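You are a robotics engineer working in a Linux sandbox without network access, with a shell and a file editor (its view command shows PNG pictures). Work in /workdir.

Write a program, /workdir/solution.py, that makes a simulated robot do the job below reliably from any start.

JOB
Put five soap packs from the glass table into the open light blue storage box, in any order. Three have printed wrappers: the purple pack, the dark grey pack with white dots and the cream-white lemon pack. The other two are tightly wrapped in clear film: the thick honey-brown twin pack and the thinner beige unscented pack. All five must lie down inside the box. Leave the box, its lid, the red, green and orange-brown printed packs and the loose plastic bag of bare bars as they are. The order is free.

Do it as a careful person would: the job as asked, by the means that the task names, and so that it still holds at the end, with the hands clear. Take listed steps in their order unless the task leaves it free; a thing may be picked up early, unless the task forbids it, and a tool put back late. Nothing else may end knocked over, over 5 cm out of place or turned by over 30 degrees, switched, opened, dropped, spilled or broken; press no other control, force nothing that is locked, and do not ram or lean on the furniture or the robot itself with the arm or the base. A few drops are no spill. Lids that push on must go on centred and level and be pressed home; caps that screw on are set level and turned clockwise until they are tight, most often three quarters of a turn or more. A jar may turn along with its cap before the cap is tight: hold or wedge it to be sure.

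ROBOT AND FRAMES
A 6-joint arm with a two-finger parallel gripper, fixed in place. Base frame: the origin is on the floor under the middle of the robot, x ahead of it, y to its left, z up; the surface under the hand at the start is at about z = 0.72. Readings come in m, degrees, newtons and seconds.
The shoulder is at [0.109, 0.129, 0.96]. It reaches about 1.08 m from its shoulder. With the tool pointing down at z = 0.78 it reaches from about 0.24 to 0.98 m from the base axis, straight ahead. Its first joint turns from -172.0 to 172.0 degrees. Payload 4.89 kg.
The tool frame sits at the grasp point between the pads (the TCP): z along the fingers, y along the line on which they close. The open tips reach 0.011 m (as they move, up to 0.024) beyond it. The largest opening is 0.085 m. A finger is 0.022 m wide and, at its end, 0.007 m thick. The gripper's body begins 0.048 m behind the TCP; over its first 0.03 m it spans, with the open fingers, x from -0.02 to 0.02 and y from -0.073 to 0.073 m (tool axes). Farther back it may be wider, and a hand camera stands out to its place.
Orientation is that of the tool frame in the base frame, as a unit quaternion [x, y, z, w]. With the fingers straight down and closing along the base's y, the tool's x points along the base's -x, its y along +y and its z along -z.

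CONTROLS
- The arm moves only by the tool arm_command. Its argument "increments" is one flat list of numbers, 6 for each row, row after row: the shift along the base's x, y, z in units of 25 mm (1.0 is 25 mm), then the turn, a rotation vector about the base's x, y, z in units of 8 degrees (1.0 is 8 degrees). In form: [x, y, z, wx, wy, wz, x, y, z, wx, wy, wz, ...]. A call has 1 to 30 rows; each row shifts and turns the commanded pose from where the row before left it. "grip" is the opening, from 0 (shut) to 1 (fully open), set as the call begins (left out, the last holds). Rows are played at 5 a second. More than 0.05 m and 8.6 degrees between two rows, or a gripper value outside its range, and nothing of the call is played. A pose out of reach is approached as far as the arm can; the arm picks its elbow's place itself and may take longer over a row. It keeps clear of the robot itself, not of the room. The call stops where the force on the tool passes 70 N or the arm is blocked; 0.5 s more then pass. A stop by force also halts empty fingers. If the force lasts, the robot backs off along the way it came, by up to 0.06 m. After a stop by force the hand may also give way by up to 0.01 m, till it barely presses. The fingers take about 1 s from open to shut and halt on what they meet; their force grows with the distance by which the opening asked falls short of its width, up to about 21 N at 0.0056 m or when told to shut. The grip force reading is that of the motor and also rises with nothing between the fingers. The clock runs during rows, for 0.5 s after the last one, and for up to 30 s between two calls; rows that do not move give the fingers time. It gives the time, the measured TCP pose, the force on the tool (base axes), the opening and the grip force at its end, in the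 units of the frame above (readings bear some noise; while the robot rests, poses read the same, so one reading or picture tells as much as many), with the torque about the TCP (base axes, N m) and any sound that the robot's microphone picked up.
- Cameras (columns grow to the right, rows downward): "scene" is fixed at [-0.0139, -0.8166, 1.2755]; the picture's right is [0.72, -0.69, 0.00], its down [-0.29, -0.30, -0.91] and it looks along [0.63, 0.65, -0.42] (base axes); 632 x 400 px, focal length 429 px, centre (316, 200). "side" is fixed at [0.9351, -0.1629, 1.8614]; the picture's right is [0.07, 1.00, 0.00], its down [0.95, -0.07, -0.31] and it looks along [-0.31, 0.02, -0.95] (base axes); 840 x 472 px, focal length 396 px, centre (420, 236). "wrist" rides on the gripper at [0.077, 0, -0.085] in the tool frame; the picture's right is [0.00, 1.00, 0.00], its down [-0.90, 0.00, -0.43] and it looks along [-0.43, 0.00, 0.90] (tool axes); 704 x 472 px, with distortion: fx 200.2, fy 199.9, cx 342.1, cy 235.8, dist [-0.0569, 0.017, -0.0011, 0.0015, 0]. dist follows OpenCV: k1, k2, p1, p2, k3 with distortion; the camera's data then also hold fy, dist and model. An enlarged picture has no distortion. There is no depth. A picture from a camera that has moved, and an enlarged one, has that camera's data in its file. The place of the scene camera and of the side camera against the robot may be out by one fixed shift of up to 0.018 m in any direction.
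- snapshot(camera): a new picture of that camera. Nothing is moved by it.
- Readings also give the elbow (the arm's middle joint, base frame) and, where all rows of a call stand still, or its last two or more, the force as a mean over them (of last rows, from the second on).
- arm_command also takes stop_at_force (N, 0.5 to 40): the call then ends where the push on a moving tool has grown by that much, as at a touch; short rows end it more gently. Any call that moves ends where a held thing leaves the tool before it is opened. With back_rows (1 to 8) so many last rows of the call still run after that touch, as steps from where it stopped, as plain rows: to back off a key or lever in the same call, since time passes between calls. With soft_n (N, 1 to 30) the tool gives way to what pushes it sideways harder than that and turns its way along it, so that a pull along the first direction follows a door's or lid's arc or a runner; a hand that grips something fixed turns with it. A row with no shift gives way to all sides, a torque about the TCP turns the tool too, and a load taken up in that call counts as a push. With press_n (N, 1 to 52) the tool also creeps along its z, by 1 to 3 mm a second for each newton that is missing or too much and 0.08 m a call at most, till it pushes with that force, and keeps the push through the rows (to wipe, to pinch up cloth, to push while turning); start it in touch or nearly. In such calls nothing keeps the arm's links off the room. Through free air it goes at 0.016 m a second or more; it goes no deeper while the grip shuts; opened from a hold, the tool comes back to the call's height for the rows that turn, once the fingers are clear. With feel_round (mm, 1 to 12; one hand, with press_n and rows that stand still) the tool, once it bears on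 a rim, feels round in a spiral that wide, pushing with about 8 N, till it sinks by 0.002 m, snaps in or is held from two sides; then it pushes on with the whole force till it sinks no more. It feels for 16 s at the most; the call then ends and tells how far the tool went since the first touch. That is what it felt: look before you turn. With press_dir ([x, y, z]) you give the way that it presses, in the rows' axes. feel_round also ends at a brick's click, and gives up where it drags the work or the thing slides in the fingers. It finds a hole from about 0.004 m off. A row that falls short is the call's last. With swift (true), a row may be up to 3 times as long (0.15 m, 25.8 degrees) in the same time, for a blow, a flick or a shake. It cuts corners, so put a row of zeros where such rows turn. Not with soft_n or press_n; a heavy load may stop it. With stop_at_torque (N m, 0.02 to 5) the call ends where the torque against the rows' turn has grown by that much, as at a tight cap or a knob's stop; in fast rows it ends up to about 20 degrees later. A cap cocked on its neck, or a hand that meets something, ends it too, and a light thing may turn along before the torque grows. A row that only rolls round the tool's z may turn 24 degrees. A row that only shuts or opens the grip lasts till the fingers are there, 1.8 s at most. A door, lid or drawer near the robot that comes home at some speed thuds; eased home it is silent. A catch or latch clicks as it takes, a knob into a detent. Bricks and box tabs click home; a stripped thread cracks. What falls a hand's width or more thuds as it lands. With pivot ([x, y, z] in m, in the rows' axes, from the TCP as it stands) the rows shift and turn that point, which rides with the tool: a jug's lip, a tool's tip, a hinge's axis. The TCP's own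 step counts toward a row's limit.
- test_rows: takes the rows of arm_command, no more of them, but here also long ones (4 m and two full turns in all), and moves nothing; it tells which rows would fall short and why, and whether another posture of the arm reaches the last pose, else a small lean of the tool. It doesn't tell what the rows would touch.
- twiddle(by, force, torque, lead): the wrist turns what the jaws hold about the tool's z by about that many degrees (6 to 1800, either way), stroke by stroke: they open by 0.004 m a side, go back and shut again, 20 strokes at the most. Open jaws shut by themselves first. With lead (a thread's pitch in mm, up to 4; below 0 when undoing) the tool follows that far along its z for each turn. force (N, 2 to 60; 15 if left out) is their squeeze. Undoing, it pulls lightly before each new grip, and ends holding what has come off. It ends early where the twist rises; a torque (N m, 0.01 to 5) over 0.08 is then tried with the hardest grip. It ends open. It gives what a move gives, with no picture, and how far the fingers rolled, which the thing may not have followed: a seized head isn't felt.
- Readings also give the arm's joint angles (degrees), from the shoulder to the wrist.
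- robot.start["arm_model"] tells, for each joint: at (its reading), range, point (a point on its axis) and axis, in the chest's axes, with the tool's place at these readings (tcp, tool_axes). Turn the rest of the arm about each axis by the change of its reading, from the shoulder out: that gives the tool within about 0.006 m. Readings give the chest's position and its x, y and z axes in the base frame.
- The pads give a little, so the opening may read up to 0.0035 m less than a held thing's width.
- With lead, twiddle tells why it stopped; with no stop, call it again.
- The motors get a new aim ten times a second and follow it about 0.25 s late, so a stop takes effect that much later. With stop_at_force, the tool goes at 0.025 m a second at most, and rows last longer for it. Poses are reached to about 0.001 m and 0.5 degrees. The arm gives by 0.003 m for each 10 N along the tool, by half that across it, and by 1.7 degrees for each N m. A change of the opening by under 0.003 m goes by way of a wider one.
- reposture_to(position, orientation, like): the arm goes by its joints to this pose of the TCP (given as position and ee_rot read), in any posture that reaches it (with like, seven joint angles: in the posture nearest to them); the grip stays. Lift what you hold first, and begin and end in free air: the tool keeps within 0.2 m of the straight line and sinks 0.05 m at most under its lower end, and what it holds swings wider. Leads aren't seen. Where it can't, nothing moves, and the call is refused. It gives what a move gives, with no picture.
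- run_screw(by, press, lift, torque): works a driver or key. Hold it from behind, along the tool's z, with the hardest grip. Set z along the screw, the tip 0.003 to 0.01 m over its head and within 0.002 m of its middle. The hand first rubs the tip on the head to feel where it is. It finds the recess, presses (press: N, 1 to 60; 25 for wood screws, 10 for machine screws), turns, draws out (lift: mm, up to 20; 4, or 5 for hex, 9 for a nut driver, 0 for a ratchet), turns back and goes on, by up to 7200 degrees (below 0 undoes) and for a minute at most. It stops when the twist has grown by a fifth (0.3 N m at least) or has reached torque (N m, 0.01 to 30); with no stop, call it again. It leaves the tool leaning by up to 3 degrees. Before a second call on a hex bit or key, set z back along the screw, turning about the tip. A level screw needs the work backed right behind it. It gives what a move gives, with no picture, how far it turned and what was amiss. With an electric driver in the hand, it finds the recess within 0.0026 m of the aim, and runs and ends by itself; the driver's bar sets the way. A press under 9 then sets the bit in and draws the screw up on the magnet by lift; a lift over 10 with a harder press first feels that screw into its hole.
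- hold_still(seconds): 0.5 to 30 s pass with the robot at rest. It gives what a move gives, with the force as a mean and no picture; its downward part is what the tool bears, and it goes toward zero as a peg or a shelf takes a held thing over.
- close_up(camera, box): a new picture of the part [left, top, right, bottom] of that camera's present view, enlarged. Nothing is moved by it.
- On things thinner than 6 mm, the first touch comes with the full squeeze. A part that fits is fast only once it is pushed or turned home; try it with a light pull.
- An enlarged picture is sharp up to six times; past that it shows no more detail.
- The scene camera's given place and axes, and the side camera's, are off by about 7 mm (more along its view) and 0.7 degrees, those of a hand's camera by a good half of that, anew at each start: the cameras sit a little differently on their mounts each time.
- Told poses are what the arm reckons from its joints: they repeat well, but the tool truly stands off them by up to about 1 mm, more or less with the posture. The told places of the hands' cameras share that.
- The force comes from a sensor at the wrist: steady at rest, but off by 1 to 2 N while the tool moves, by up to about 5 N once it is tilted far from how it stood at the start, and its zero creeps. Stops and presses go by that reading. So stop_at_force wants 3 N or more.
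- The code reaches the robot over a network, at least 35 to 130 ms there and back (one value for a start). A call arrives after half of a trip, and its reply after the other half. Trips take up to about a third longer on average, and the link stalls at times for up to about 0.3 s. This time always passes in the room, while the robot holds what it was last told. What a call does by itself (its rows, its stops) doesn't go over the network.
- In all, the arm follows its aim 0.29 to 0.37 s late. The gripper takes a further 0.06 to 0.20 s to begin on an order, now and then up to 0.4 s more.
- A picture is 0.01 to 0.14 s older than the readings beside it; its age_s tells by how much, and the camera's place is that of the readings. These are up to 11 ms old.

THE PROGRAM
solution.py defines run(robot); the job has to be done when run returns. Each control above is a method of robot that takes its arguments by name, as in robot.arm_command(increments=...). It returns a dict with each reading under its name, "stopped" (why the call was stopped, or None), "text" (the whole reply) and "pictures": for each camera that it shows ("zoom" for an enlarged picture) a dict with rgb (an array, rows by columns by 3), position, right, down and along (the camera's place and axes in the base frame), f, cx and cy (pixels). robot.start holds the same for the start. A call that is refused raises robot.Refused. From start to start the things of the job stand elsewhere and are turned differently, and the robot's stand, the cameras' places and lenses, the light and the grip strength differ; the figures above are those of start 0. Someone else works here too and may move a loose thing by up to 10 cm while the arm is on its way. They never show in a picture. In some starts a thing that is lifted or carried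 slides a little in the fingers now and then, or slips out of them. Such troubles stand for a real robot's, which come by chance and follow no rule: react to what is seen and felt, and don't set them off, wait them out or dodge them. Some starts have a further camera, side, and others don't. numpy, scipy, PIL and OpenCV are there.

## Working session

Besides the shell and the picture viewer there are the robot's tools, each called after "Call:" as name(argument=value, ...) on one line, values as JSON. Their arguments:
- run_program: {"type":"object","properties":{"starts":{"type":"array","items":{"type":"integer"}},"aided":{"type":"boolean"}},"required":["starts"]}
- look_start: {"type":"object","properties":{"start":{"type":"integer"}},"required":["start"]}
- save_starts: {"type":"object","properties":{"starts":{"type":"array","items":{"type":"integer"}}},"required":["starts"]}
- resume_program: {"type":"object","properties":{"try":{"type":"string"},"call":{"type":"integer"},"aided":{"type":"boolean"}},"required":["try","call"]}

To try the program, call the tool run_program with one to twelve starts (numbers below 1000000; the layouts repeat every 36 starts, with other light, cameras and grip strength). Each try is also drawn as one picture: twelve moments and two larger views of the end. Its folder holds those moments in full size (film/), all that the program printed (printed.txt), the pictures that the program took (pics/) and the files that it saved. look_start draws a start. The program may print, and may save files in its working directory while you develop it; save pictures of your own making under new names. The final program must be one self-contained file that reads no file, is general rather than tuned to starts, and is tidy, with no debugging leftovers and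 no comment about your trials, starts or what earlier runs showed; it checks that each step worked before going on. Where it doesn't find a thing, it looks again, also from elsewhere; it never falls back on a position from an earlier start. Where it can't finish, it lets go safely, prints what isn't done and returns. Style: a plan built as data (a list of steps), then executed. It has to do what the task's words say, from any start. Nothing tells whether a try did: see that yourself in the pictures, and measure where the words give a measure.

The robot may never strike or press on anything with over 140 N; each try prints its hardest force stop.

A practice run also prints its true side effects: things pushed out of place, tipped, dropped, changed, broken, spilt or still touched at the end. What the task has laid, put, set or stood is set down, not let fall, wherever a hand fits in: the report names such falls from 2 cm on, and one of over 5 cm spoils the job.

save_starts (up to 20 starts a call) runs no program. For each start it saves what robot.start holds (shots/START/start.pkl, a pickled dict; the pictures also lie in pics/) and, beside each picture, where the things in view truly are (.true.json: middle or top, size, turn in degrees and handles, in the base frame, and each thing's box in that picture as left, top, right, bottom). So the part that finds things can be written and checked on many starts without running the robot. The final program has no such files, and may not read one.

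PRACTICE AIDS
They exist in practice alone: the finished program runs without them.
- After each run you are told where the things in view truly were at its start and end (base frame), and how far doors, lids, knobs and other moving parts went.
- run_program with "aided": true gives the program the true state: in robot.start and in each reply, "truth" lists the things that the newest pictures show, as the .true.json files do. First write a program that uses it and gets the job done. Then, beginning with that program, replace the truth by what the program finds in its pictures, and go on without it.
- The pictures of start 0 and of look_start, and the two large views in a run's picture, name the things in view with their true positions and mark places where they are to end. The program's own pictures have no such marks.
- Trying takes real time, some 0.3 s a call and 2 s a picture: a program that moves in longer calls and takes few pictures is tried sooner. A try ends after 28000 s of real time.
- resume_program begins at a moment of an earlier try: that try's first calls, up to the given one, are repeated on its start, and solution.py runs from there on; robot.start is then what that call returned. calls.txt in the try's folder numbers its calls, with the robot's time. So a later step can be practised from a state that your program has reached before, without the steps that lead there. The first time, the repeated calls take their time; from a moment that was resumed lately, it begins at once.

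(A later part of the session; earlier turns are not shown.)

View /workdir/dev/m1.png

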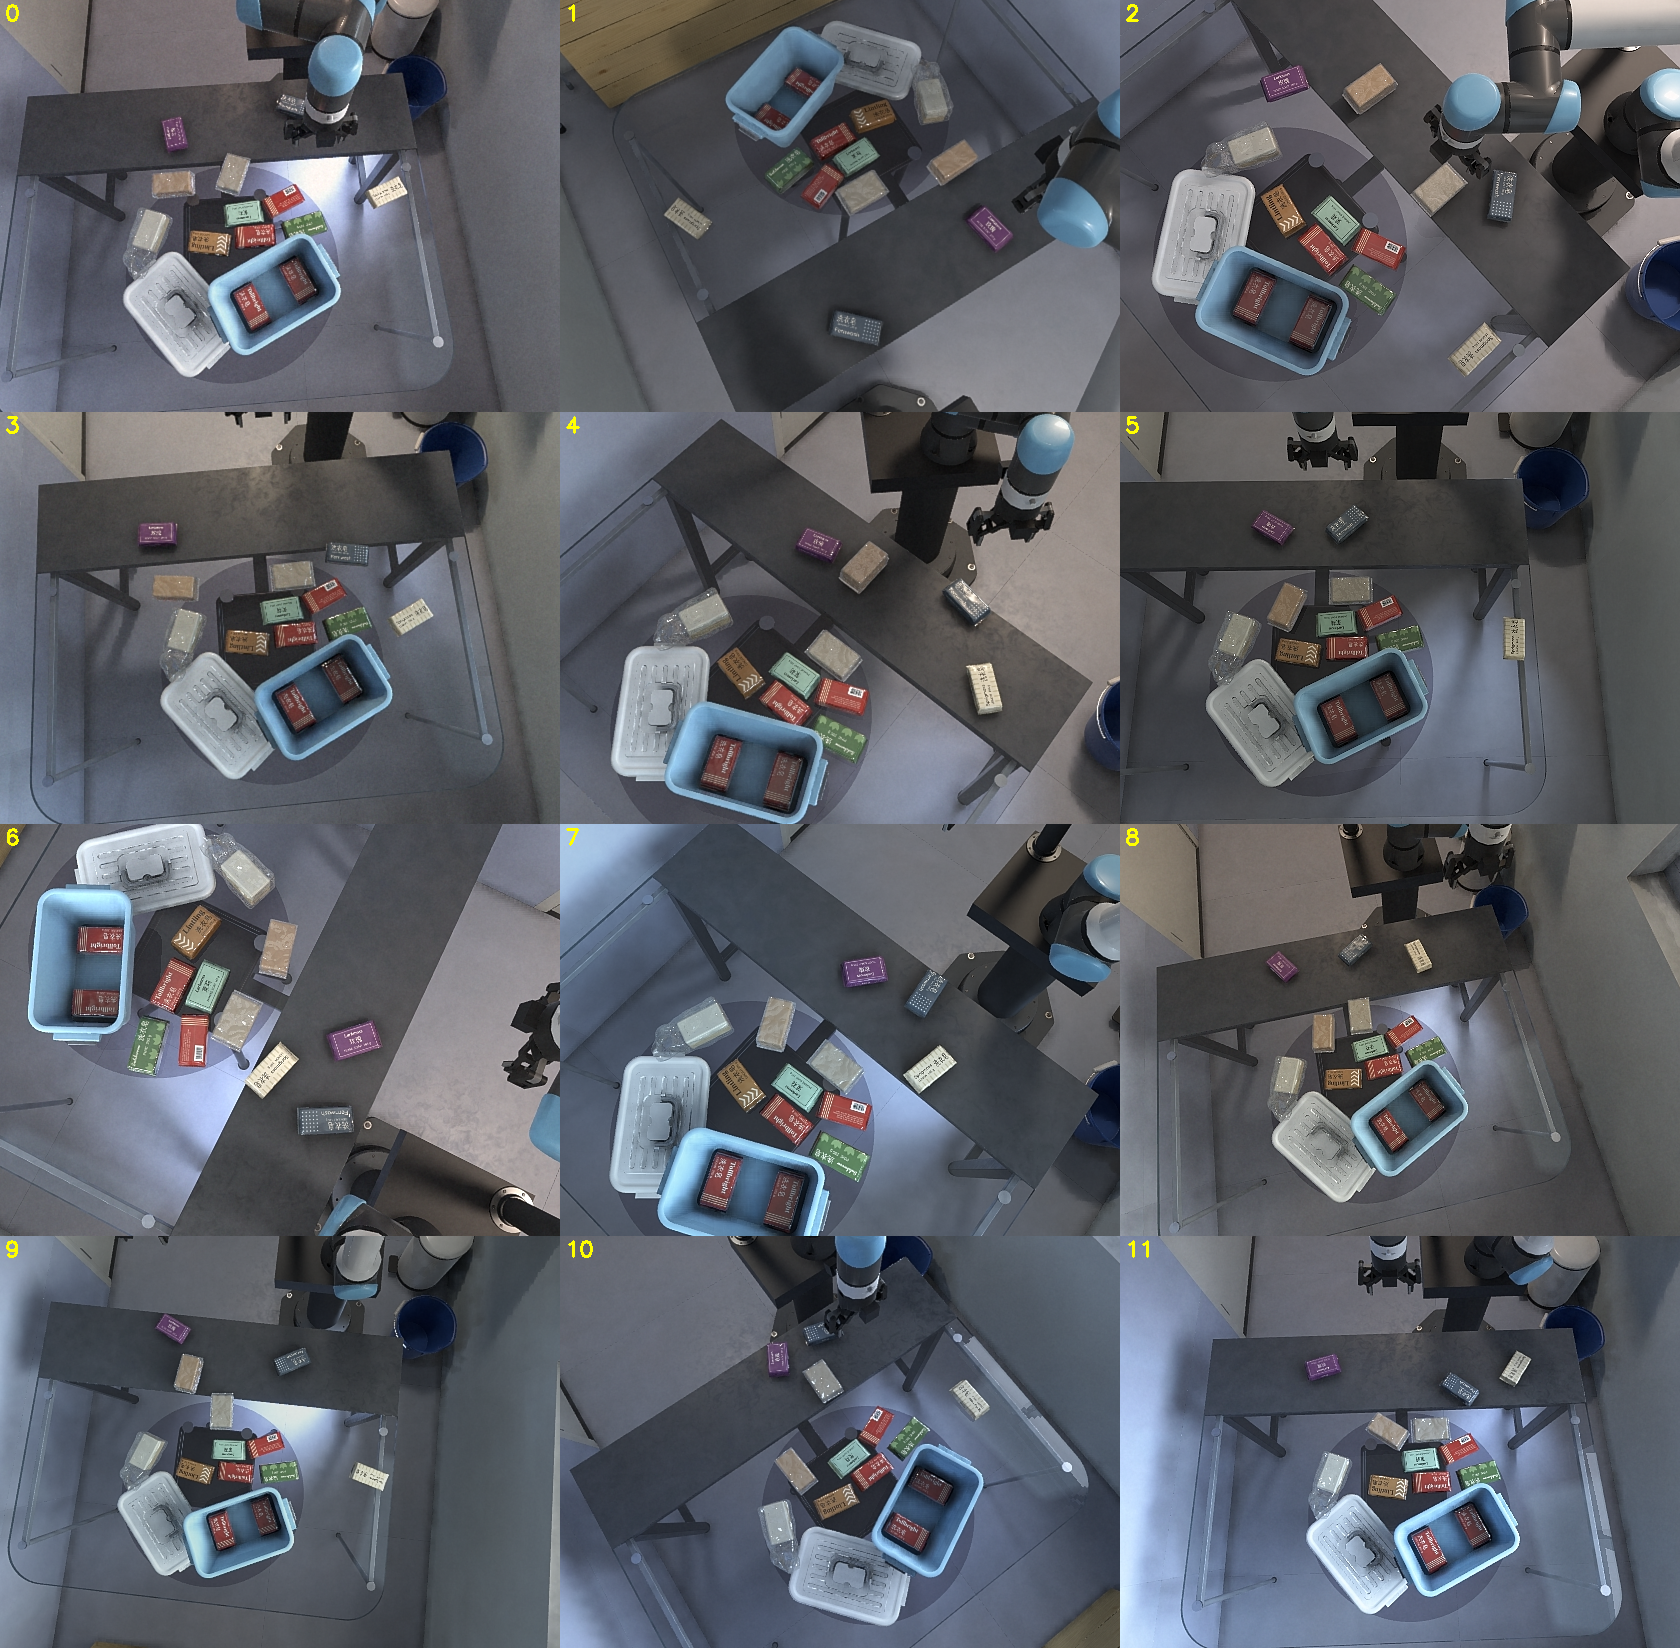

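View /workdir/dev/m3.png

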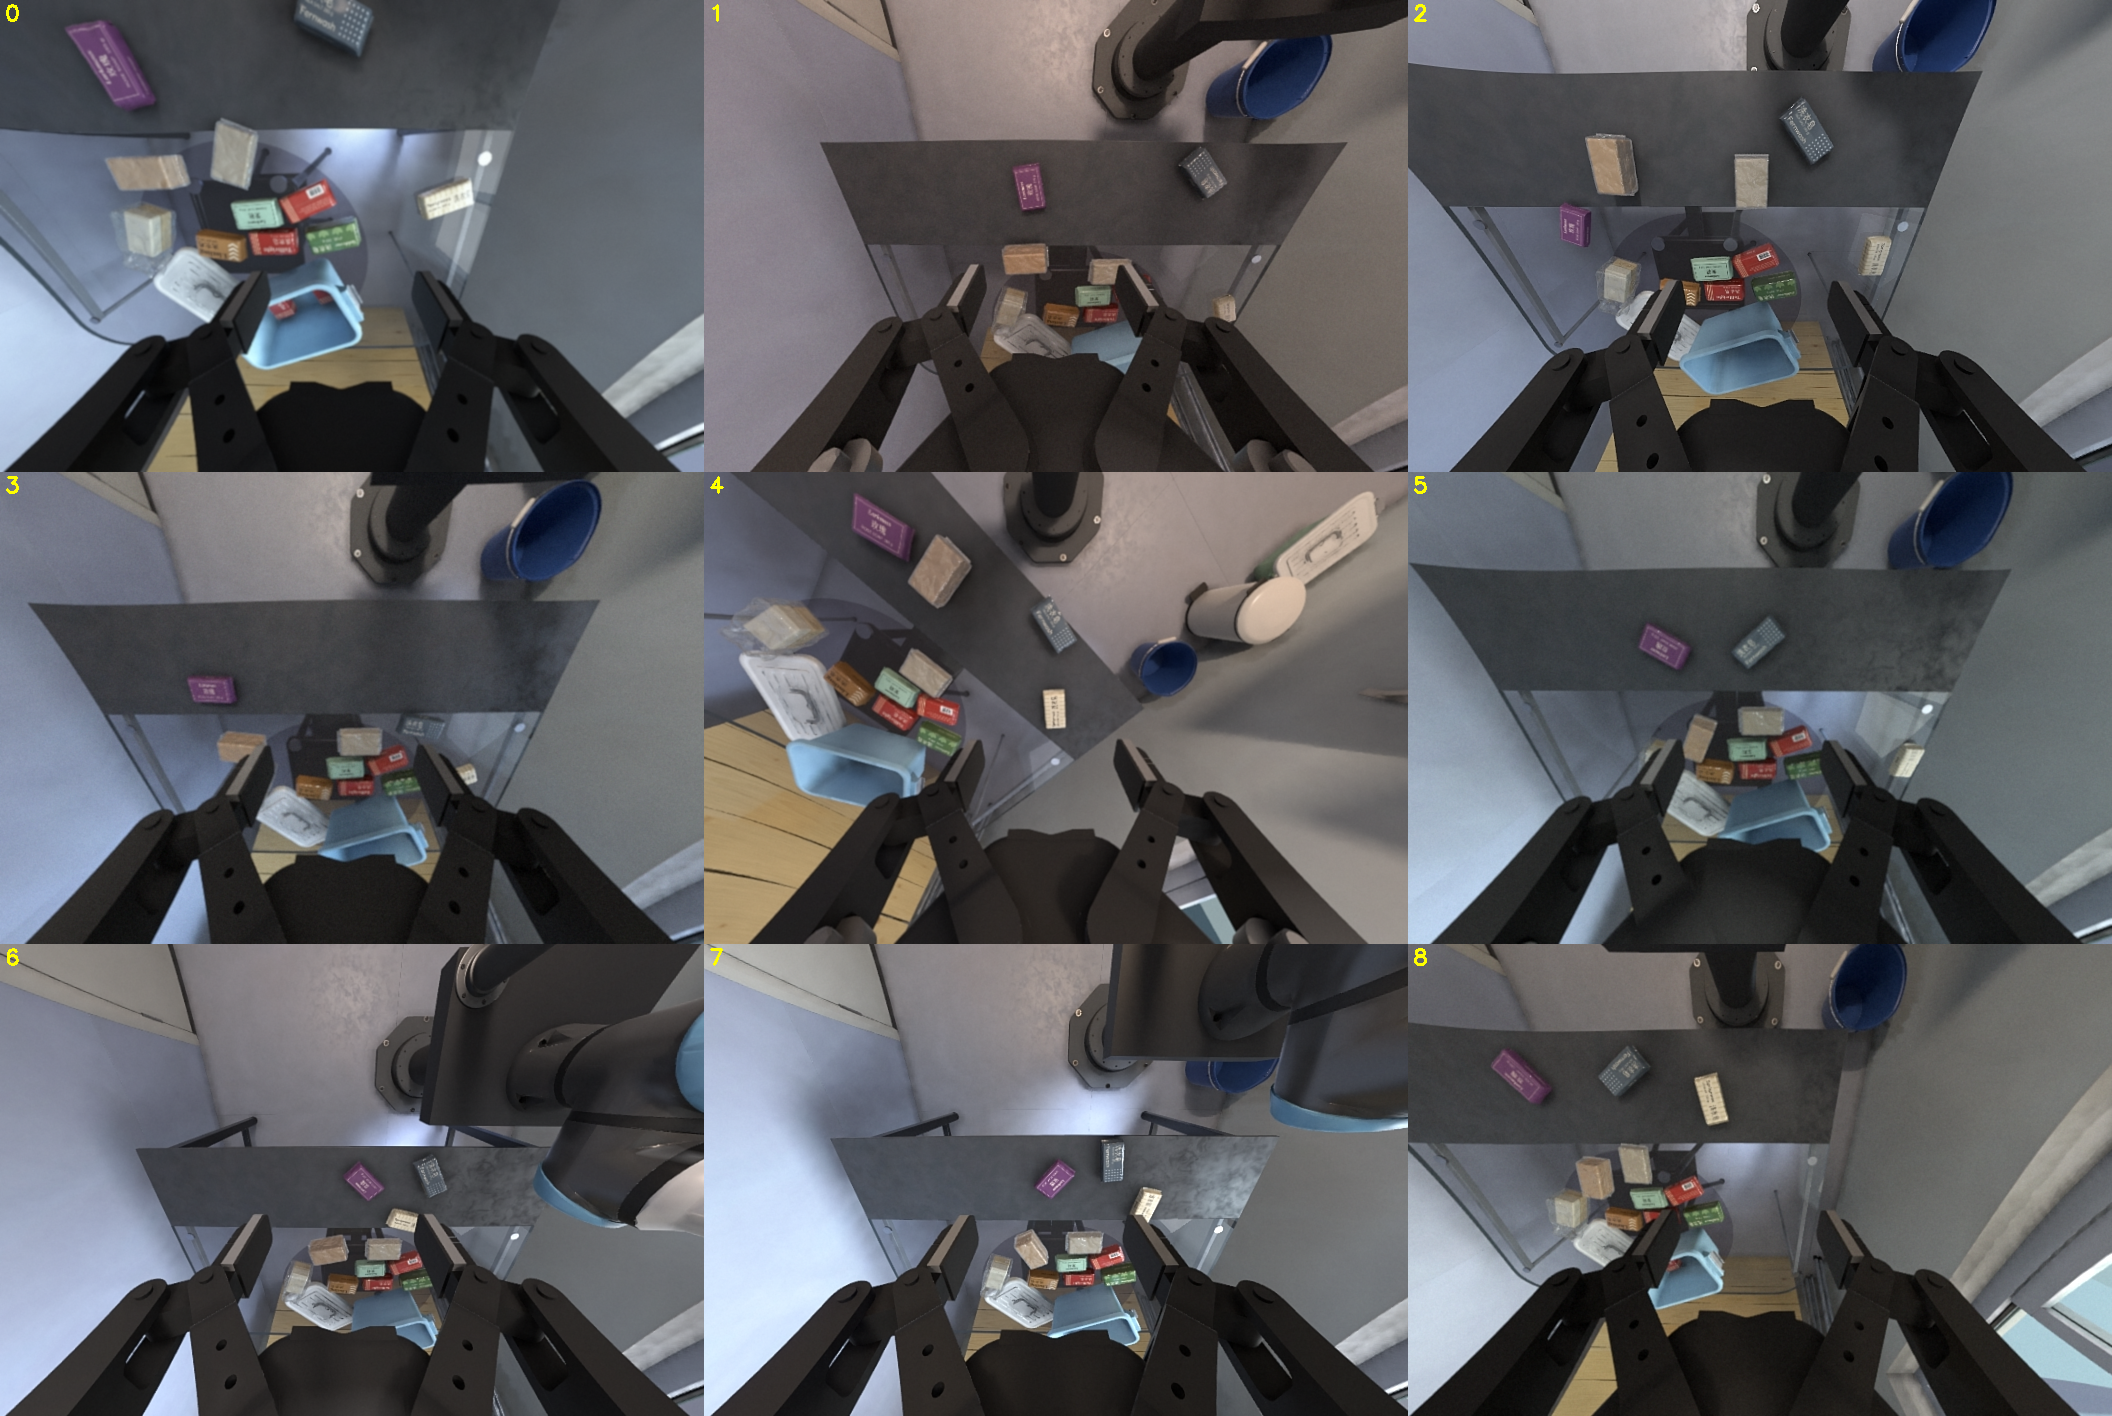

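```bash
cd /workdir; cat > dev/truth.py <<'E'
import json,glob,numpy as np
def things(i):
    out=[]
    for f in sorted(glob.glob(f'/workdir/shots/{i}/pics/*.true.json')):
        for t in json.load(open(f))['things']:
            if not any(o['name']==t['name'] and o['centre']==t['centre'] for o in out): out.append(t)
    return out
E
python3 - <<'E'
import sys; sys.path.insert(0,'dev')
from truth import *
import pickle, collections
sz=collections.Counter()
for i in range(36):
    T=things(i)
    s=pickle.load(open(f'shots/{i}/start.pkl','rb'))
    for t in T: sz[(t['name'],tuple(t.get('size',())),tuple(t.get('foot_top_z',())),t.get('tilt'))]+=1
    b=[t for t in T if t['name']=='storage box'][0]
    w=s['pictures']['wrist']
    def g(sz_):
        l=[t for t in T if t.get('size')==sz_]
        return ' '.join('(%.2f,%.2f,%d)'%(t['centre'][0],t['centre'][1],t['yaw']) for t in l)
    print(i,'box',b['centre'][:2],b['yaw'],'r=%.2f'%np.hypot(*b['centre'][:2]),'tw',g([0.123, 0.062, 0.062]),'le',g([0.115, 0.056, 0.03]),'gr',g([0.119, 0.056, 0.032]),'be',g([0.119, 0.072, 0.034]),'pu',g([0.109, 0.062, 0.029]), np.round(w['position']-s['position'],3), np.round(w['along'],2))
for k,v in sz.items(): print(k,v)
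E
```

```text
0 box [0.903, -0.18] -65.0 r=0.92 tw (0.58,-0.45,91) le (0.64,0.17,111) gr (0.35,-0.08,68) be (0.55,-0.28,-21) pu (0.41,-0.46,-169) (0.68,-0.26,-86) [-0.077 -0.001  0.084] [ 0.43  0.   -0.9 ]
1 box [1.003, -0.23] -65.0 r=1.03 tw (0.63,-0.51,94) le (0.84,0.15,25) gr (0.40,-0.08,-133) be (0.68,-0.27,91) pu (0.44,-0.49,-171) [-0.075  0.001  0.082] [ 0.43 -0.   -0.9 ]
2 box [0.953, -0.23] -65.0 r=0.98 tw (0.46,-0.49,175) le (0.69,0.13,1) gr (0.40,-0.09,39) be (0.50,-0.20,0) pu (0.60,-0.65,158) [-0.077 -0.001  0.084] [ 0.43 -0.   -0.9 ]
3 box [1.003, -0.18] -65.0 r=1.02 tw (0.69,-0.54,-97) le (0.83,0.09,115) gr (0.64,-0.06,79) be (0.68,-0.22,91) pu (0.53,-0.59,87) [-0.078 -0.     0.084] [ 0.43 -0.   -0.9 ]
4 box [0.865, -0.553] -110.0 r=1.03 tw (0.39,-0.26,135) le (0.72,-0.01,-176) gr (0.50,-0.01,34) be (0.61,-0.35,46) pu (0.31,-0.37,61) [-0.076  0.001  0.082] [ 0.43  0.   -0.9 ]
5 box [1.003, -0.18] -65.0 r=1.02 tw (0.73,-0.39,-23) le (0.82,0.23,176) gr (0.48,-0.23,132) be (0.68,-0.22,91) pu (0.49,-0.45,-121) [-0.077 -0.     0.084] [ 0.43 -0.   -0.9 ]
6 box [0.903, -0.23] -65.0 r=0.93 tw (0.57,-0.45,104) le (0.47,-0.20,73) gr (0.32,-0.16,29) be (0.58,-0.27,91) pu (0.33,-0.34,-136) [-0.077  0.     0.084] [ 0.43 -0.   -0.9 ]
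7 box [1.003, -0.18] -65.0 r=1.02 tw (0.70,-0.39,-153) le (0.54,-0.05,168) gr (0.40,-0.17,6) be (0.68,-0.22,91) pu (0.46,-0.32,-40) [-0.077 -0.     0.085] [ 0.43 -0.   -0.9 ]
8 box [0.953, -0.18] -65.0 r=0.97 tw (0.65,-0.39,-10) le (0.44,-0.03,12) gr (0.37,-0.24,-56) be (0.61,-0.27,175) pu (0.38,-0.50,-145) [-0.077  0.001  0.085] [ 0.43 -0.   -0.9 ]
9 box [0.953, -0.23] -65.0 r=0.98 tw (0.49,-0.46,-7) le (0.76,0.16,-106) gr (0.41,-0.13,-61) be (0.60,-0.34,-175) pu (0.34,-0.54,65) [-0.077  0.     0.084] [ 0.43  0.   -0.9 ]
10 box [0.903, -0.23] -65.0 r=0.93 tw (0.62,-0.45,-176) le (0.74,0.09,-178) gr (0.31,-0.14,-106) be (0.44,-0.23,178) pu (0.30,-0.31,150) (0.68,-0.30,-86) [-0.077  0.     0.084] [ 0.43 -0.   -0.9 ]
11 box [0.953, -0.18] -65.0 r=0.97 tw (0.64,-0.35,-124) le (0.43,0.07,-35) gr (0.50,-0.12,-128) be (0.63,-0.22,91) pu (0.41,-0.56,-74) [-0.077 -0.     0.084] [ 0.43  0.   -0.9 ]
12 box [0.903, -0.23] -65.0 r=0.93 tw (0.62,-0.41,5) le (0.76,0.15,-75) gr (0.44,-0.07,-34) be (0.34,-0.23,-27) pu (0.48,-0.64,-97) [-0.077 -0.001  0.084] [ 0.43  0.   -0.9 ]
13 box [1.003, -0.23] -65.0 r=1.03 tw (0.52,-0.42,-98) le (0.50,-0.01,157) gr (0.55,-0.22,-6) be (0.68,-0.27,91) pu (0.56,-0.56,-41) [-0.077  0.001  0.084] [ 0.43 -0.   -0.9 ]
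14 box [0.953, -0.18] -65.0 r=0.97 tw (0.64,-0.35,-124) le (0.65,0.12,101) gr (0.50,-0.10,139) be (0.63,-0.22,91) pu (0.58,-0.51,-92) [-0.077 -0.001  0.085] [ 0.43 -0.   -0.9 ]
15 box [0.903, -0.18] -65.0 r=0.92 tw (0.57,-0.41,73) le (0.79,0.13,-118) gr (0.33,-0.10,175) be (0.58,-0.22,91) pu (0.30,-0.50,100) [-0.076 -0.     0.085] [ 0.43  0.   -0.9 ]
16 box [0.903, -0.23] -65.0 r=0.93 tw (0.59,-0.40,-124) le (0.45,0.03,-96) gr (0.37,-0.14,118) be (0.58,-0.27,91) pu (0.36,-0.68,14) (0.68,-0.30,-86) [-0.076  0.001  0.084] [ 0.43  0.   -0.9 ]
17 box [1.003, -0.23] -65.0 r=1.03 tw (0.69,-0.40,-124) le (0.46,-0.01,-16) gr (0.57,-0.30,-89) be (0.68,-0.27,91) pu (0.43,-0.57,129) [-0.077  0.     0.084] [ 0.43 -0.   -0.9 ]
18 box [0.953, -0.18] -65.0 r=0.97 tw (0.61,-0.44,61) le (0.63,0.23,113) gr (0.36,-0.12,-101) be (0.63,-0.22,91) pu (0.44,-0.32,-4) [-0.077 -0.     0.084] [ 0.43 -0.   -0.9 ]
19 box [0.953, -0.18] -65.0 r=0.97 tw (0.66,-0.40,-36) le (0.68,0.18,-79) gr (0.50,-0.29,171) be (0.48,-0.12,106) pu (0.38,-0.48,45) [-0.078 -0.001  0.084] [ 0.43 -0.   -0.9 ]
20 box [0.903, -0.23] -65.0 r=0.93 tw (0.63,-0.43,-161) le (0.37,0.03,-121) gr (0.33,-0.23,52) be (0.58,-0.27,91) pu (0.31,-0.58,98) (0.68,-0.30,-86) [-0.077  0.     0.084] [ 0.43 -0.   -0.9 ]
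21 box [0.953, -0.18] -65.0 r=0.97 tw (0.49,-0.52,94) le (0.64,0.12,71) gr (0.41,-0.15,-104) be (0.63,-0.22,91) pu (0.47,-0.36,-18) [-0.077  0.     0.085] [ 0.43 -0.   -0.9 ]
22 box [1.003, -0.23] -65.0 r=1.03 tw (0.67,-0.57,-104) le (0.77,0.04,123) gr (0.54,-0.04,133) be (0.49,-0.26,112) pu (0.56,-0.55,-101) [-0.077 -0.     0.084] [ 0.43 -0.   -0.9 ]
23 box [1.003, -0.28] -65.0 r=1.04 tw (0.52,-0.51,53) le (0.90,0.10,108) gr (0.47,-0.31,20) be (0.68,-0.32,91) pu (0.65,-0.60,74) [-0.077  0.001  0.084] [ 0.43 -0.   -0.9 ]
24 box [0.953, -0.23] -65.0 r=0.98 tw (0.59,-0.56,-90) le (0.43,-0.11,38) gr (0.49,-0.38,-169) be (0.63,-0.27,91) pu (0.45,-0.65,-69) [-0.077  0.     0.084] [ 0.43  0.   -0.9 ]
25 box [0.953, -0.28] -65.0 r=0.99 tw (0.60,-0.67,151) le (0.70,0.10,152) gr (0.46,-0.07,-152) be (0.63,-0.32,91) pu (0.38,-0.36,0) [-0.077 -0.     0.083] [ 0.43 -0.   -0.9 ]
26 box [0.953, -0.28] -65.0 r=0.99 tw (0.64,-0.49,-74) le (0.73,0.10,-164) gr (0.45,-0.21,85) be (0.63,-0.32,91) pu (0.45,-0.58,-136) [-0.077  0.     0.084] [ 0.43  0.   -0.9 ]
27 box [0.903, -0.23] -65.0 r=0.93 tw (0.61,-0.46,0) le (0.71,0.17,111) gr (0.34,-0.33,58) be (0.58,-0.27,91) pu (0.31,-0.59,116) [-0.077  0.     0.084] [ 0.43  0.   -0.9 ]
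28 box [1.003, -0.23] -65.0 r=1.03 tw (0.67,-0.45,90) le (0.83,0.08,138) gr (0.52,-0.11,71) be (0.56,-0.26,-176) pu (0.42,-0.50,-161) [-0.076  0.     0.084] [ 0.43 -0.   -0.9 ]
29 box [1.003, -0.23] -65.0 r=1.03 tw (0.72,-0.43,174) le (0.78,0.16,-83) gr (0.49,-0.11,-129) be (0.68,-0.27,91) pu (0.65,-0.62,-158) [-0.078  0.     0.084] [ 0.43  0.   -0.9 ]
30 box [0.953, -0.23] -65.0 r=0.98 tw (0.62,-0.45,-47) le (0.50,0.05,108) gr (0.49,-0.31,82) be (0.63,-0.27,91) pu (0.47,-0.56,159) [-0.077 -0.     0.084] [ 0.43 -0.   -0.9 ]
31 box [0.953, -0.18] -65.0 r=0.97 tw (0.60,-0.30,-170) le (0.69,0.14,-148) gr (0.38,-0.35,-153) be (0.61,0.01,155) pu (0.62,-0.50,-102) [-0.077  0.     0.084] [ 0.43 -0.   -0.9 ]
32 box [1.003, -0.23] -65.0 r=1.03 tw (0.68,-0.45,103) le (0.76,0.12,-98) gr (0.43,-0.32,-14) be (0.65,-0.27,-89) pu (0.53,-0.62,160) [-0.077 -0.     0.084] [ 0.43  0.   -0.9 ]
33 box [0.953, -0.23] -65.0 r=0.98 tw (0.64,-0.40,-124) le (0.81,0.08,-143) gr (0.46,-0.20,-122) be (0.63,-0.27,91) pu (0.53,-0.41,90) [-0.077 -0.     0.084] [ 0.43 -0.   -0.9 ]
34 box [0.953, -0.23] -65.0 r=0.98 tw (0.66,-0.43,22) le (0.50,0.03,16) gr (0.43,-0.12,120) be (0.45,-0.37,-49) pu (0.51,-0.69,3) [-0.076  0.001  0.084] [ 0.43 -0.   -0.9 ]
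35 box [1.003, -0.18] -65.0 r=1.02 tw (0.53,-0.40,37) le (0.78,0.16,-19) gr (0.56,0.01,-101) be (0.68,-0.22,91) pu (0.67,-0.61,-18) [-0.077 -0.     0.085] [ 0.43 -0.   -0.9 ]
('twin soap pack', (0.123, 0.062, 0.062), (0.72, 0.782), 0) 36
('storage box', (0.322, 0.19, 0.15), (0.72, 0.87), 0) 36
('soap pack', (0.115, 0.056, 0.03), (0.72, 0.75), 0) 36
('soap pack', (0.119, 0.056, 0.032), (0.72, 0.752), 0) 36
('soap pack', (0.119, 0.072, 0.034), (0.72, 0.754), 0) 36
('soap pack', (0.109, 0.062, 0.029), (0.72, 0.749), 0) 40
('blue box left latch', (), (), None) 6
('soap pack', (0.115, 0.058, 0.035), (0.72, 0.755), 180) 7
('soap pack', (0.123, 0.06, 0.044), (0.72, 0.764), 0) 5
('soap pack', (0.115, 0.058, 0.035), (0.72, 0.755), 0) 2
('soap pack', (0.115, 0.058, 0.035), (0.723, 0.758), 0) 1
('soap pack', (0.115, 0.058, 0.04), (0.72, 0.76), 0) 1
```

View /workdir/dev/m2.png

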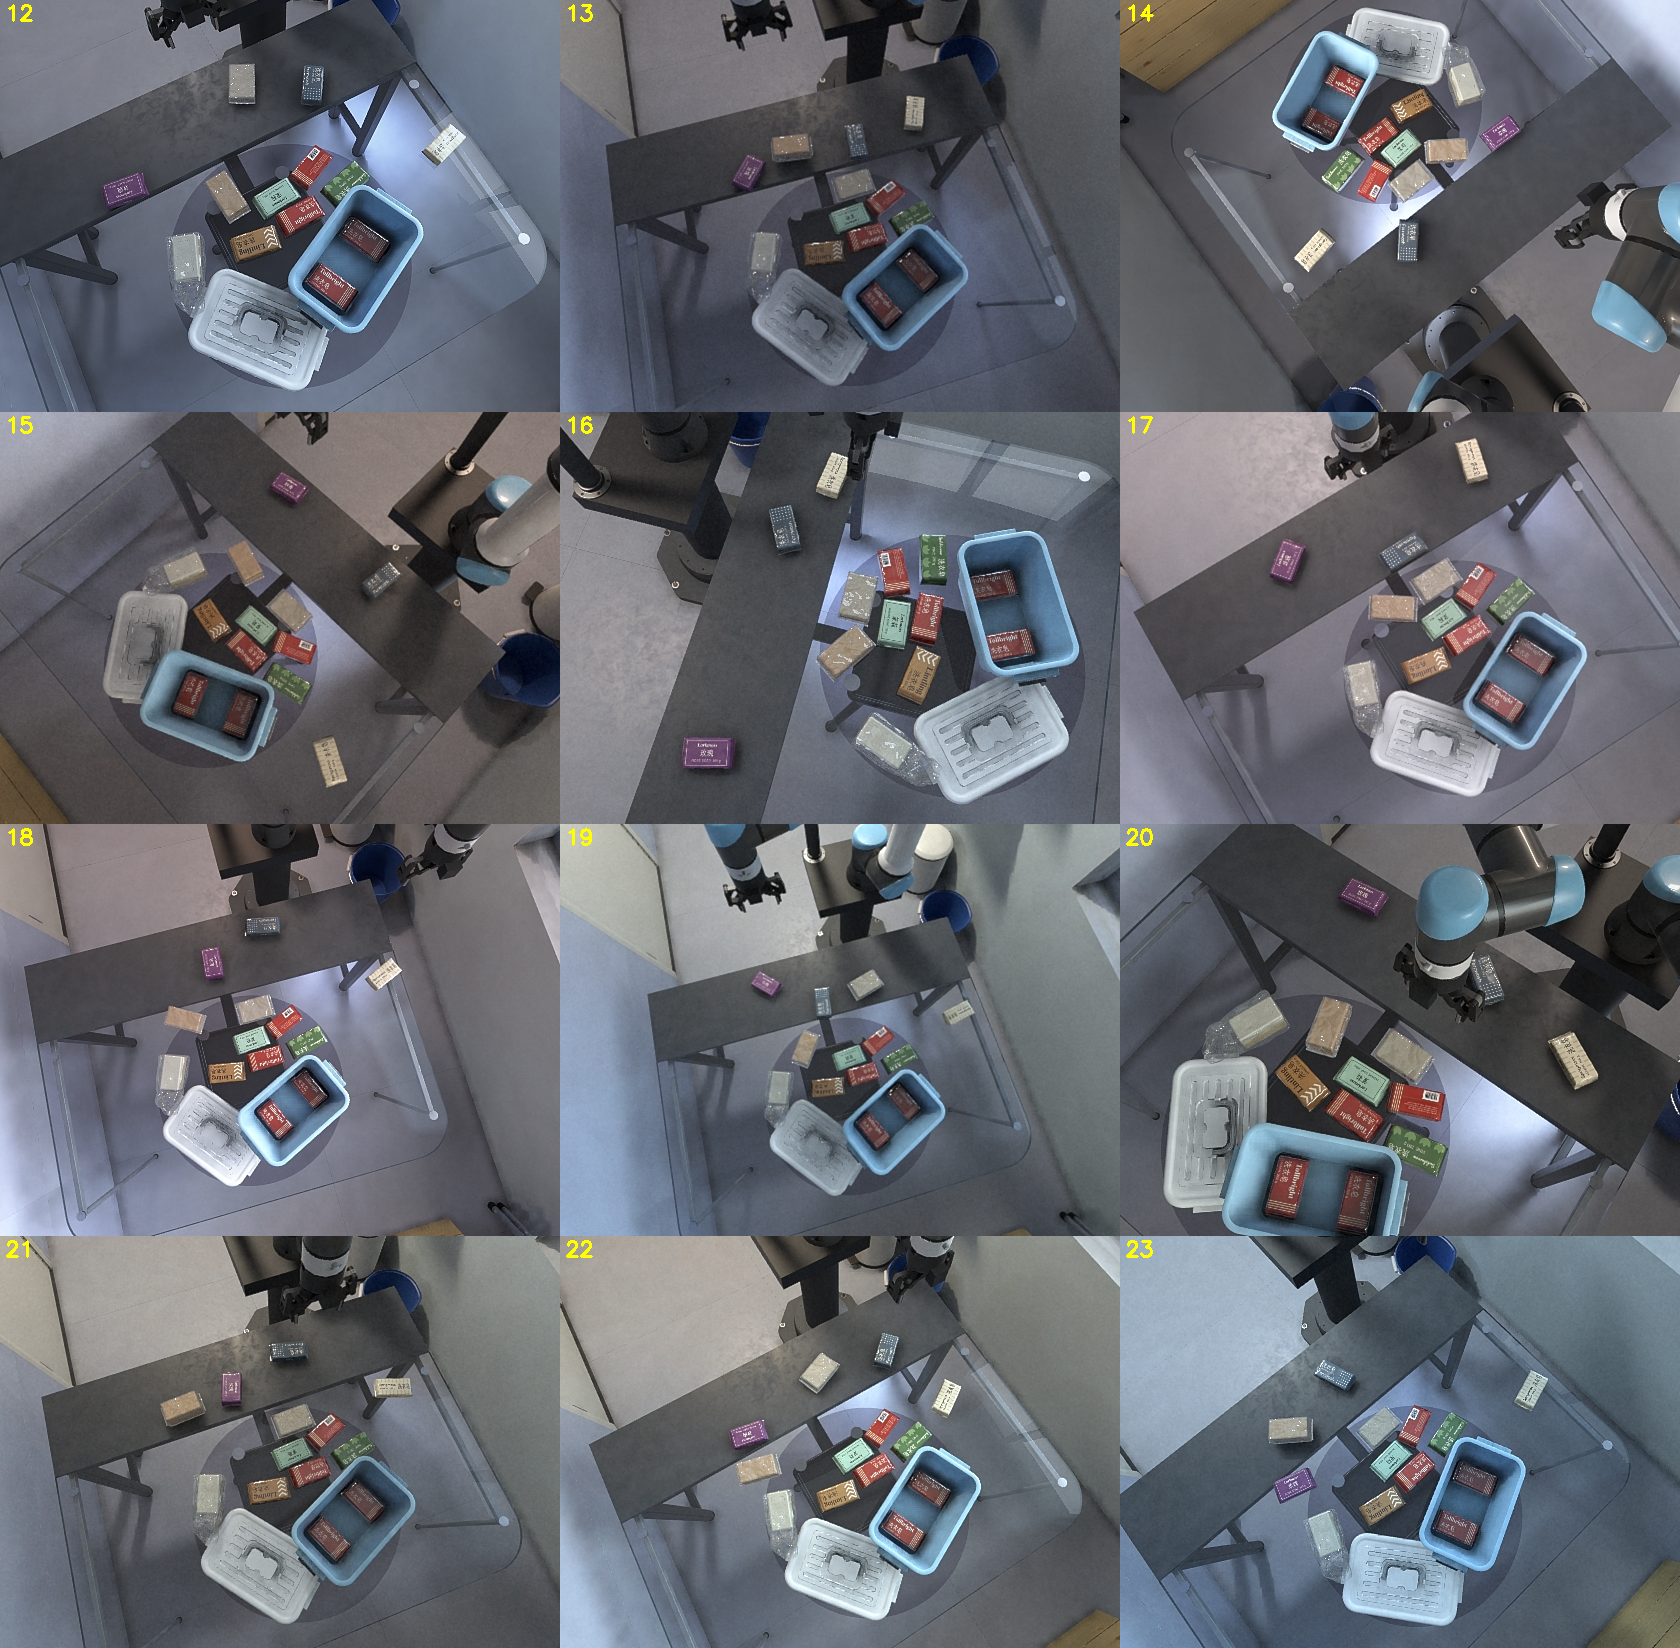

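```bash
cd /workdir; cat > solution.py <<'E'
import numpy as np, pickle, time
from scipy.spatial.transform import Rotation as Rot
def pose(r): return np.array(r['position']), Rot.from_quat(r['ee_rot'])
def tool(az, lean):
    # tool x towards azimuth az, fingers leaning towards az by lean
    return Rot.from_euler('z',az-180,degrees=True)*Rot.from_euler('y',-lean,degrees=True).inv()*Rot.from_quat([0,1,0,0])
def run(robot):
    log=[]
    st={'r':robot.start}
    def go(p,R,spin=None,**kw):
        p0,R0=pose(st['r'])
        rv=(R*R0.inv()).as_rotvec(degrees=True)
        n=int(max(np.linalg.norm(p-p0)/0.045,np.linalg.norm(rv)/8,1))+1
        row=np.r_[(p-p0)/n/0.025,rv/n/8]
        t=time.time()
        r=robot.arm_command(increments=[float(v) for v in np.tile(row,n)],**kw)
        print('go',p,time.time()-t,list(r.keys()),list(r.get('pictures',{})));print(r['text'])
        st['r']=r;log.append(r)
    def zoom(c,b):
        t=time.time()
        r=robot.close_up(camera=c,box=b);log.append(r)
        print('zoom',time.time()-t,list(r.keys()),{k:{a:(v if a!='rgb' else v.shape) for a,v in p.items()} for k,p in r['pictures'].items()}); print(r['text'])
    def proj(c,p):
        P=robot.start['pictures'][c]; d=p-P['position']
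        return np.array([P['cx']+P['f']*d@P['right']/(d@P['along']),P['cy']+P['f']*d@P['down']/(d@P['along'])])
    def zoomat(c,p,h):
        u,v=proj(c,np.array(p)); zoom(c,[int(u-h),int(v-h),int(u+h),int(v+h)])
    print(robot.start.get('truth'))
    p=np.array([0.35,-0.45,0.95])
    go(p,tool(180,0))
    for az in (136,46):
        go(p,tool(az,0)); zoomat('scene',p+[0,0,0.1],150)
    go(p,tool(46,0),grip=0.66); go(p,tool(46,0)); zoomat('scene',p+[0,0,0.1],150)
    zoomat('side',[0.903,-0.18,0.8],75)
    zoomat('scene',[0.903,-0.18,0.8],75)
    go(np.array([0.6,-0.3,1.1]),tool(25,0),grip=1)
    go(np.array([0.86,-0.2,1.05]),tool(25,-25))
    r=robot.snapshot(camera='wrist');log.append(r);print(r['text'])
    zoom('wrist',[192,60,492,360])
    print(robot.test_rows(increments=[8,0,0,0,0,0]))
    pickle.dump(log,open('log.pkl','wb'))
E
python3 -c "
import solution as s
for l in (25,-25): print(s.tool(25,l).as_matrix().round(2))"
```

```text
[[ 0.82  0.42  0.38]
 [ 0.38 -0.91  0.18]
 [ 0.42  0.   -0.91]]
[[ 0.82  0.42 -0.38]
 [ 0.38 -0.91 -0.18]
 [-0.42  0.   -0.91]]
```

```bash
cd /workdir; sed -i 's/tool(25,-25)/tool(25,25)/' solution.py
```

```text
(no output)
```

Call:
run_program(starts=[0], aided=true)

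```text
start 0: the program ran to its end; ended at 16 s after 15 calls; force stops 0; side effects: none; picture: runs/003_start0/film.png
truly, at the start (base frame, m): twin soap pack middle [0.579, -0.454, 0.751], turned 91.0 degrees; storage box middle [0.903, -0.18, 0.795], turned -65.0 degrees; soap pack middle [0.644, 0.168, 0.735], turned 111.0 degrees; soap pack middle [0.346, -0.076, 0.736], turned 68.0 degrees; soap pack middle [0.553, -0.28, 0.737], turned -21.0 degrees; soap pack middle [0.409, -0.456, 0.734], turned -169.0 degrees; blue box left latch middle [0.837, -0.039, 0.831], turned to 168.0 degrees (shut 0.0, open 168.0); soap pack middle [0.648, -0.138, 0.737], turned -66.0 degrees; soap pack middle [0.729, -0.084, 0.742], turned -77.0 degrees; soap pack middle [0.676, -0.255, 0.735], turned -86.0 degrees; soap pack middle [0.745, -0.225, 0.737], turned -89.0 degrees; soap pack middle [0.873, -0.115, 0.74], turned 25.0 degrees
truly, at the end (base frame, m): twin soap pack middle [0.579, -0.454, 0.751], turned 91.0 degrees; storage box middle [0.903, -0.18, 0.795], turned -65.0 degrees; soap pack middle [0.644, 0.168, 0.735], turned 111.0 degrees; soap pack middle [0.346, -0.076, 0.736], turned 68.0 degrees; soap pack middle [0.553, -0.28, 0.737], turned -21.0 degrees; soap pack middle [0.409, -0.456, 0.734], turned -169.0 degrees; blue box right latch middle [0.969, -0.321, 0.831], turned to 168.0 degrees (shut 0.0, open 168.0); soap pack middle [0.932, -0.243, 0.74], turned 25.0 degrees; soap pack middle [0.873, -0.115, 0.74], turned 25.0 degrees; soap pack middle [0.745, -0.225, 0.737], turned -89.0 degrees; soap pack middle [0.729, -0.084, 0.742], turned -77.0 degrees; soap pack middle [0.755, -0.355, 0.74], turned -100.0 degrees; soap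 pack middle [0.676, -0.255, 0.735], turned -86.0 degrees; soap pack middle [0.648, -0.138, 0.737], turned -66.0 degrees; lid carry handle middle [0.916, -0.419, 0.738], turned to -0.0 degrees (shut 0.0, open 90.0); box lid middle [0.932, -0.438, 0.731], turned -140.0 degrees
truly, parts that move: blue box left latch turns from 0 (shut) to 168 (open) degrees: 168 at the start, 168 to 168 on the way, 168 at the end; blue box right latch turns from 0 (shut) to 168 (open) degrees: 168 at the start, 168 to 168 on the way, 168 at the end; lid carry handle turns from 0 (shut) to 90 (open) degrees: -0 at the start, -0 to -0 on the way, -0 at the end
no clear posture reaches the last pose from here)', 'truth': [{'name': 'twin soap pack', 'centre': [0.579, -0.454, 0.751], 'size': [0.123, 0.062, 0.062], 'yaw': 91.0, 'tilt': 0, 'foot_top_z': [0.72, 0.782]}, {'name': 'storage box', 'centre': [0.903, -0.18, 0.795], 'size': [0.322, 0.19, 0.15], 'yaw': -65.0, 'tilt': 0, 'foot_top_z': [0.72, 0.87]}, {'name': 'soap pack', 'centre': [0.644, 0.168, 0.735], 'size': [0.115, 0.056, 0.03], 'yaw': 111.0, 'tilt': 0, 'foot_top_z': [0.72, 0.75]}, {'name': 'soap pack', 'centre': [0.346, -0.076, 0.736], 'size': [0.119, 0.056, 0.032], 'yaw': 68.0, 'tilt': 0, 'foot_top_z': [0.72, 0.752]}, {'name': 'soap pack', 'centre': [0.553, -0.28, 0.737], 'size': [0.119, 0.072, 0.034], 'yaw': -21.0, 'tilt': 0, 'foot_top_z': [0.72, 0.754]}, {'name': 'soap pack', 'centre': [0.409, -0.456, 0.734], 'size': [0.109, 0.062, 0.029], 'yaw': -169.0, 'tilt': 0, 'foot_top_z': [0.72, 0.749]}, {'name': 'blue box right latch', 'centre': [0.969, -0.321, 0.831], 'handles': [[0.967, -0.318, 0.821]], 'moves': 'turns', 'axis': [0.91, 0.42, 0.0], 'pivot': [0.97, -0.323, 0.846], 'now': 168.0, 'shut_open': [0.0, 168.0]}, {'name': 'soap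 pack', 'centre': [0.932, -0.243, 0.74], 'size': [0.115, 0.058, 0.035], 'yaw': 25.0, 'tilt': 0, 'foot_top_z': [0.723, 0.758]}, {'name': 'soap pack', 'centre': [0.873, -0.115, 0.74], 'size': [0.115, 0.058, 0.035], 'yaw': 25.0, 'tilt': 0, 'foot_top_z': [0.723, 0.758]}, {'name': 'soap pack', 'centre': [0.745, -0.225, 0.737], 'size': [0.115, 0.058, 0.035], 'yaw': -89.0, 'tilt': 0, 'foot_top_z': [0.72, 0.755]}, {'name': 'soap pack', 'centre': [0.729, -0.084, 0.742], 'size': [0.123, 0.06, 0.044], 'yaw': -77.0, 'tilt': 0, 'foot_top_z': [0.72, 0.764]}, {'name': 'soap pack', 'centre': [0.755, -0.355, 0.74], 'size': [0.115, 0.058, 0.04], 'yaw': -100.0, 'tilt': 0, 'foot_top_z': [0.72, 0.76]}, {'name': 'soap pack', 'centre': [0.676, -0.255, 0.735], 'size': [0.109, 0.062, 0.029], 'yaw': -86.0, 'tilt': 0, 'foot_top_z': [0.72, 0.749]}, {'name': 'soap pack', 'centre': [0.648, -0.138, 0.737], 'size': [0.115, 0.058, 0.035], 'yaw': -66.0, 'tilt': 180, 'foot_top_z': [0.72, 0.755]}, {'name': 'lid carry handle', 'centre': [0.916, -0.419, 0.738], 'handles': [[0.909, -0.411, 0.738]], 'moves': 'turns', 'axis': [0.77, 0.64, 0.0], 'pivot': [0.932, -0.438, 0.738], 'now': -0.0, 'shut_open': [0.0, 90.0]}, {'name': 'box lid', 'centre': [0.932, -0.438, 0.731], 'size': [0.322, 0.2, 0.021], 'yaw': -140.0, 'tilt': 0, 'foot_top_z': [0.72, 0.741]}], 'pictures': {}}
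```

```bash
cd /workdir; ls -R runs/003_start0; cat runs/003_start0/calls.txt | cut -c1-200; cut -c1-600 runs/003_start0/printed.txt | sed -n '2,20p'; grep -A4 '^zoom' runs/003_start0/printed.txt | cut -c1-700 | tail -8; tail -1 runs/003_start0/printed.txt | cut -c1-500
```

```text
runs/003_start0:
calls.txt
film
film.png
log.pkl
pics
printed.txt
solution.py

runs/003_start0/film:
00_0s.png
01_0s.png
02_5s.png
03_5s.png
04_5s.png
05_11s.png
06_11s.png
07_16s.png
08_16s.png
09_16s.png
10_16s.png
11_16s.png

runs/003_start0/pics:
000_scene.json
000_scene.png
000_side.json
000_side.png
000_wrist.json
000_wrist.png
003_zoom.json
003_zoom.png
006_zoom.json
006_zoom.png
010_zoom.json
010_zoom.png
011_zoom.json
011_zoom.png
012_zoom.json
012_zoom.png
015_wrist.json
015_wrist.png
017_zoom.json
017_zoom.png
1 3.0 s arm_command
2 5.0 s arm_command
3 5.1 s close_up
4 8.2 s arm_command
5 8.3 s close_up
6 9.5 s arm_command
7 10.6 s arm_command
8 10.7 s close_up
9 10.8 s close_up
10 10.9 s close_up
11 13.4 s arm_command
12 15.5 s arm_command
13 15.6 s snapshot
14 15.8 s close_up
15 15.9 s test_rows
go [ 0.35 -0.45  0.95] 3.8491744995117188 ['stopped', 'text', 'time', 'position', 'ee_rot', 'ft_force', 'ft_torque', 'grip_width', 'grip_force', 'joint angles', 'elbow', "joints allow a turn about the tool's z of", 'chest position', 'chest axes', 'truth', 'pictures'] []
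time: 3.0
position: [0.3503, -0.4506, 0.95]
ee_rot: [0.0, 1.0, 0.001, 0.0]
ft_force: [0.0, 0.4, 0.9]
ft_torque: [-0.06, 0.0, -0.03]
grip_width: 0.0852
grip_force: 0.0
joint angles: [-71.7, 10.1, 0.0, 108.3, 118.3, 89.9, -71.7]
elbow: [0.0899, -0.068, 1.3779]
joints allow a turn about the tool's z of: [240.0, -100.0]
chest position: [-0.0, -0.0, 0.9599]
chest axes: [[1.0, -0.0001, 0.0], [0.0001, 1.0, 0.0], [0.0, 0.0, 1.0]]
go [ 0.35 -0.45  0.95] 2.2024176120758057 ['stopped', 'text', 'time', 'position', 'ee_rot', 'ft_force', 'ft_torque', 'grip_width', 'grip_force', 'joint angles', 'elbow', "joints allow a turn about the tool's z of", 'chest position', 'chest axes', 'truth', 'pictures'] []
time: 5.0
position: [0.3498, -0.4499, 0.95]
ee_rot: [0.375, 0.927, 0.0, 0.0]
ft_force: [0.2, 0.0, -0.2]
ft_torque: [0.0, 0.01, -0.01]
2.67 times; it has an f, cx and cy of its own
go [ 0.6 -0.3  1.1] 3.37386417388916 ['stopped', 'text', 'time', 'position', 'ee_rot', 'ft_force', 'ft_torque', 'grip_width', 'grip_force', 'joint angles', 'elbow', "joints allow a turn about the tool's z of", 'chest position', 'chest axes', 'truth', 'pictures'] []
time: 13.4
position: [0.6007, -0.3, 1.1]
--
zoom 1.938338041305542 ['stopped', 'text', '1.50 times; it has an f, cx and cy of its own', 'truth', 'pictures'] {'zoom': {'position': array([ 0.8904, -0.186 ,  1.1589]), 'right': array([ 0.4264, -0.9045, -0.0038]), 'down': array([-0.9045, -0.4264,  0.012 ]), 'along': array([-0.0125, -0.0017, -0.9999]), 'f': 301.1, 'cx': 353.3, 'cy': 277.3, 'age_s': 0.076, 'rgb': (474, 704, 3)}}
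1.50 times; it has an f, cx and cy of its own
{'stopped': None, 'text': 'would fall short: row 1 (row 1: joint 3 at its end (1 is at the shoulder); short by 0.068 m and 0.0 degrees; no clear posture reaches the last pose from here)', 'would fall short': 'row 1 (row 1: joint 3 at its end (1 is at the shoulder); short by 0.068 m and 0.0 degrees; no clear posture reaches the last pose from here)', 'truth': [{'name': 'twin soap pack', 'centre': [0.579, -0.454, 0.751], 'size': [0.123, 0.062, 0.062], 'yaw': 91.0, 'tilt': 0, 'foot_top_z': [0.72, 0.782]}, {'name': 'storage box', 'centre': [0.903, -0.18, 0.795], 'size': [0.322, 0.19, 0.15], 'yaw': -65.0, 'tilt': 0, 'foot_top_z': [0.72, 0.87]}, {'name': 'soap pack', 'centre': [0.644, 0.168, 0.735
{'stopped': None, 'text': 'would fall short: row 1 (row 1: joint 3 at its end (1 is at the shoulder); short by 0.068 m and 0.0 degrees; no clear posture reaches the last pose from here)', 'would fall short': 'row 1 (row 1: joint 3 at its end (1 is at the shoulder); short by 0.068 m and 0.0 degrees; no clear posture reaches the last pose from here)', 'truth': [{'name': 'twin soap pack', 'centre': [0.579, -0.454, 0.751], 'size': [0.123, 0.062, 0.062], 'yaw': 91.0, 'tilt': 0, 'foot_top_z': [0.72, 0
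```

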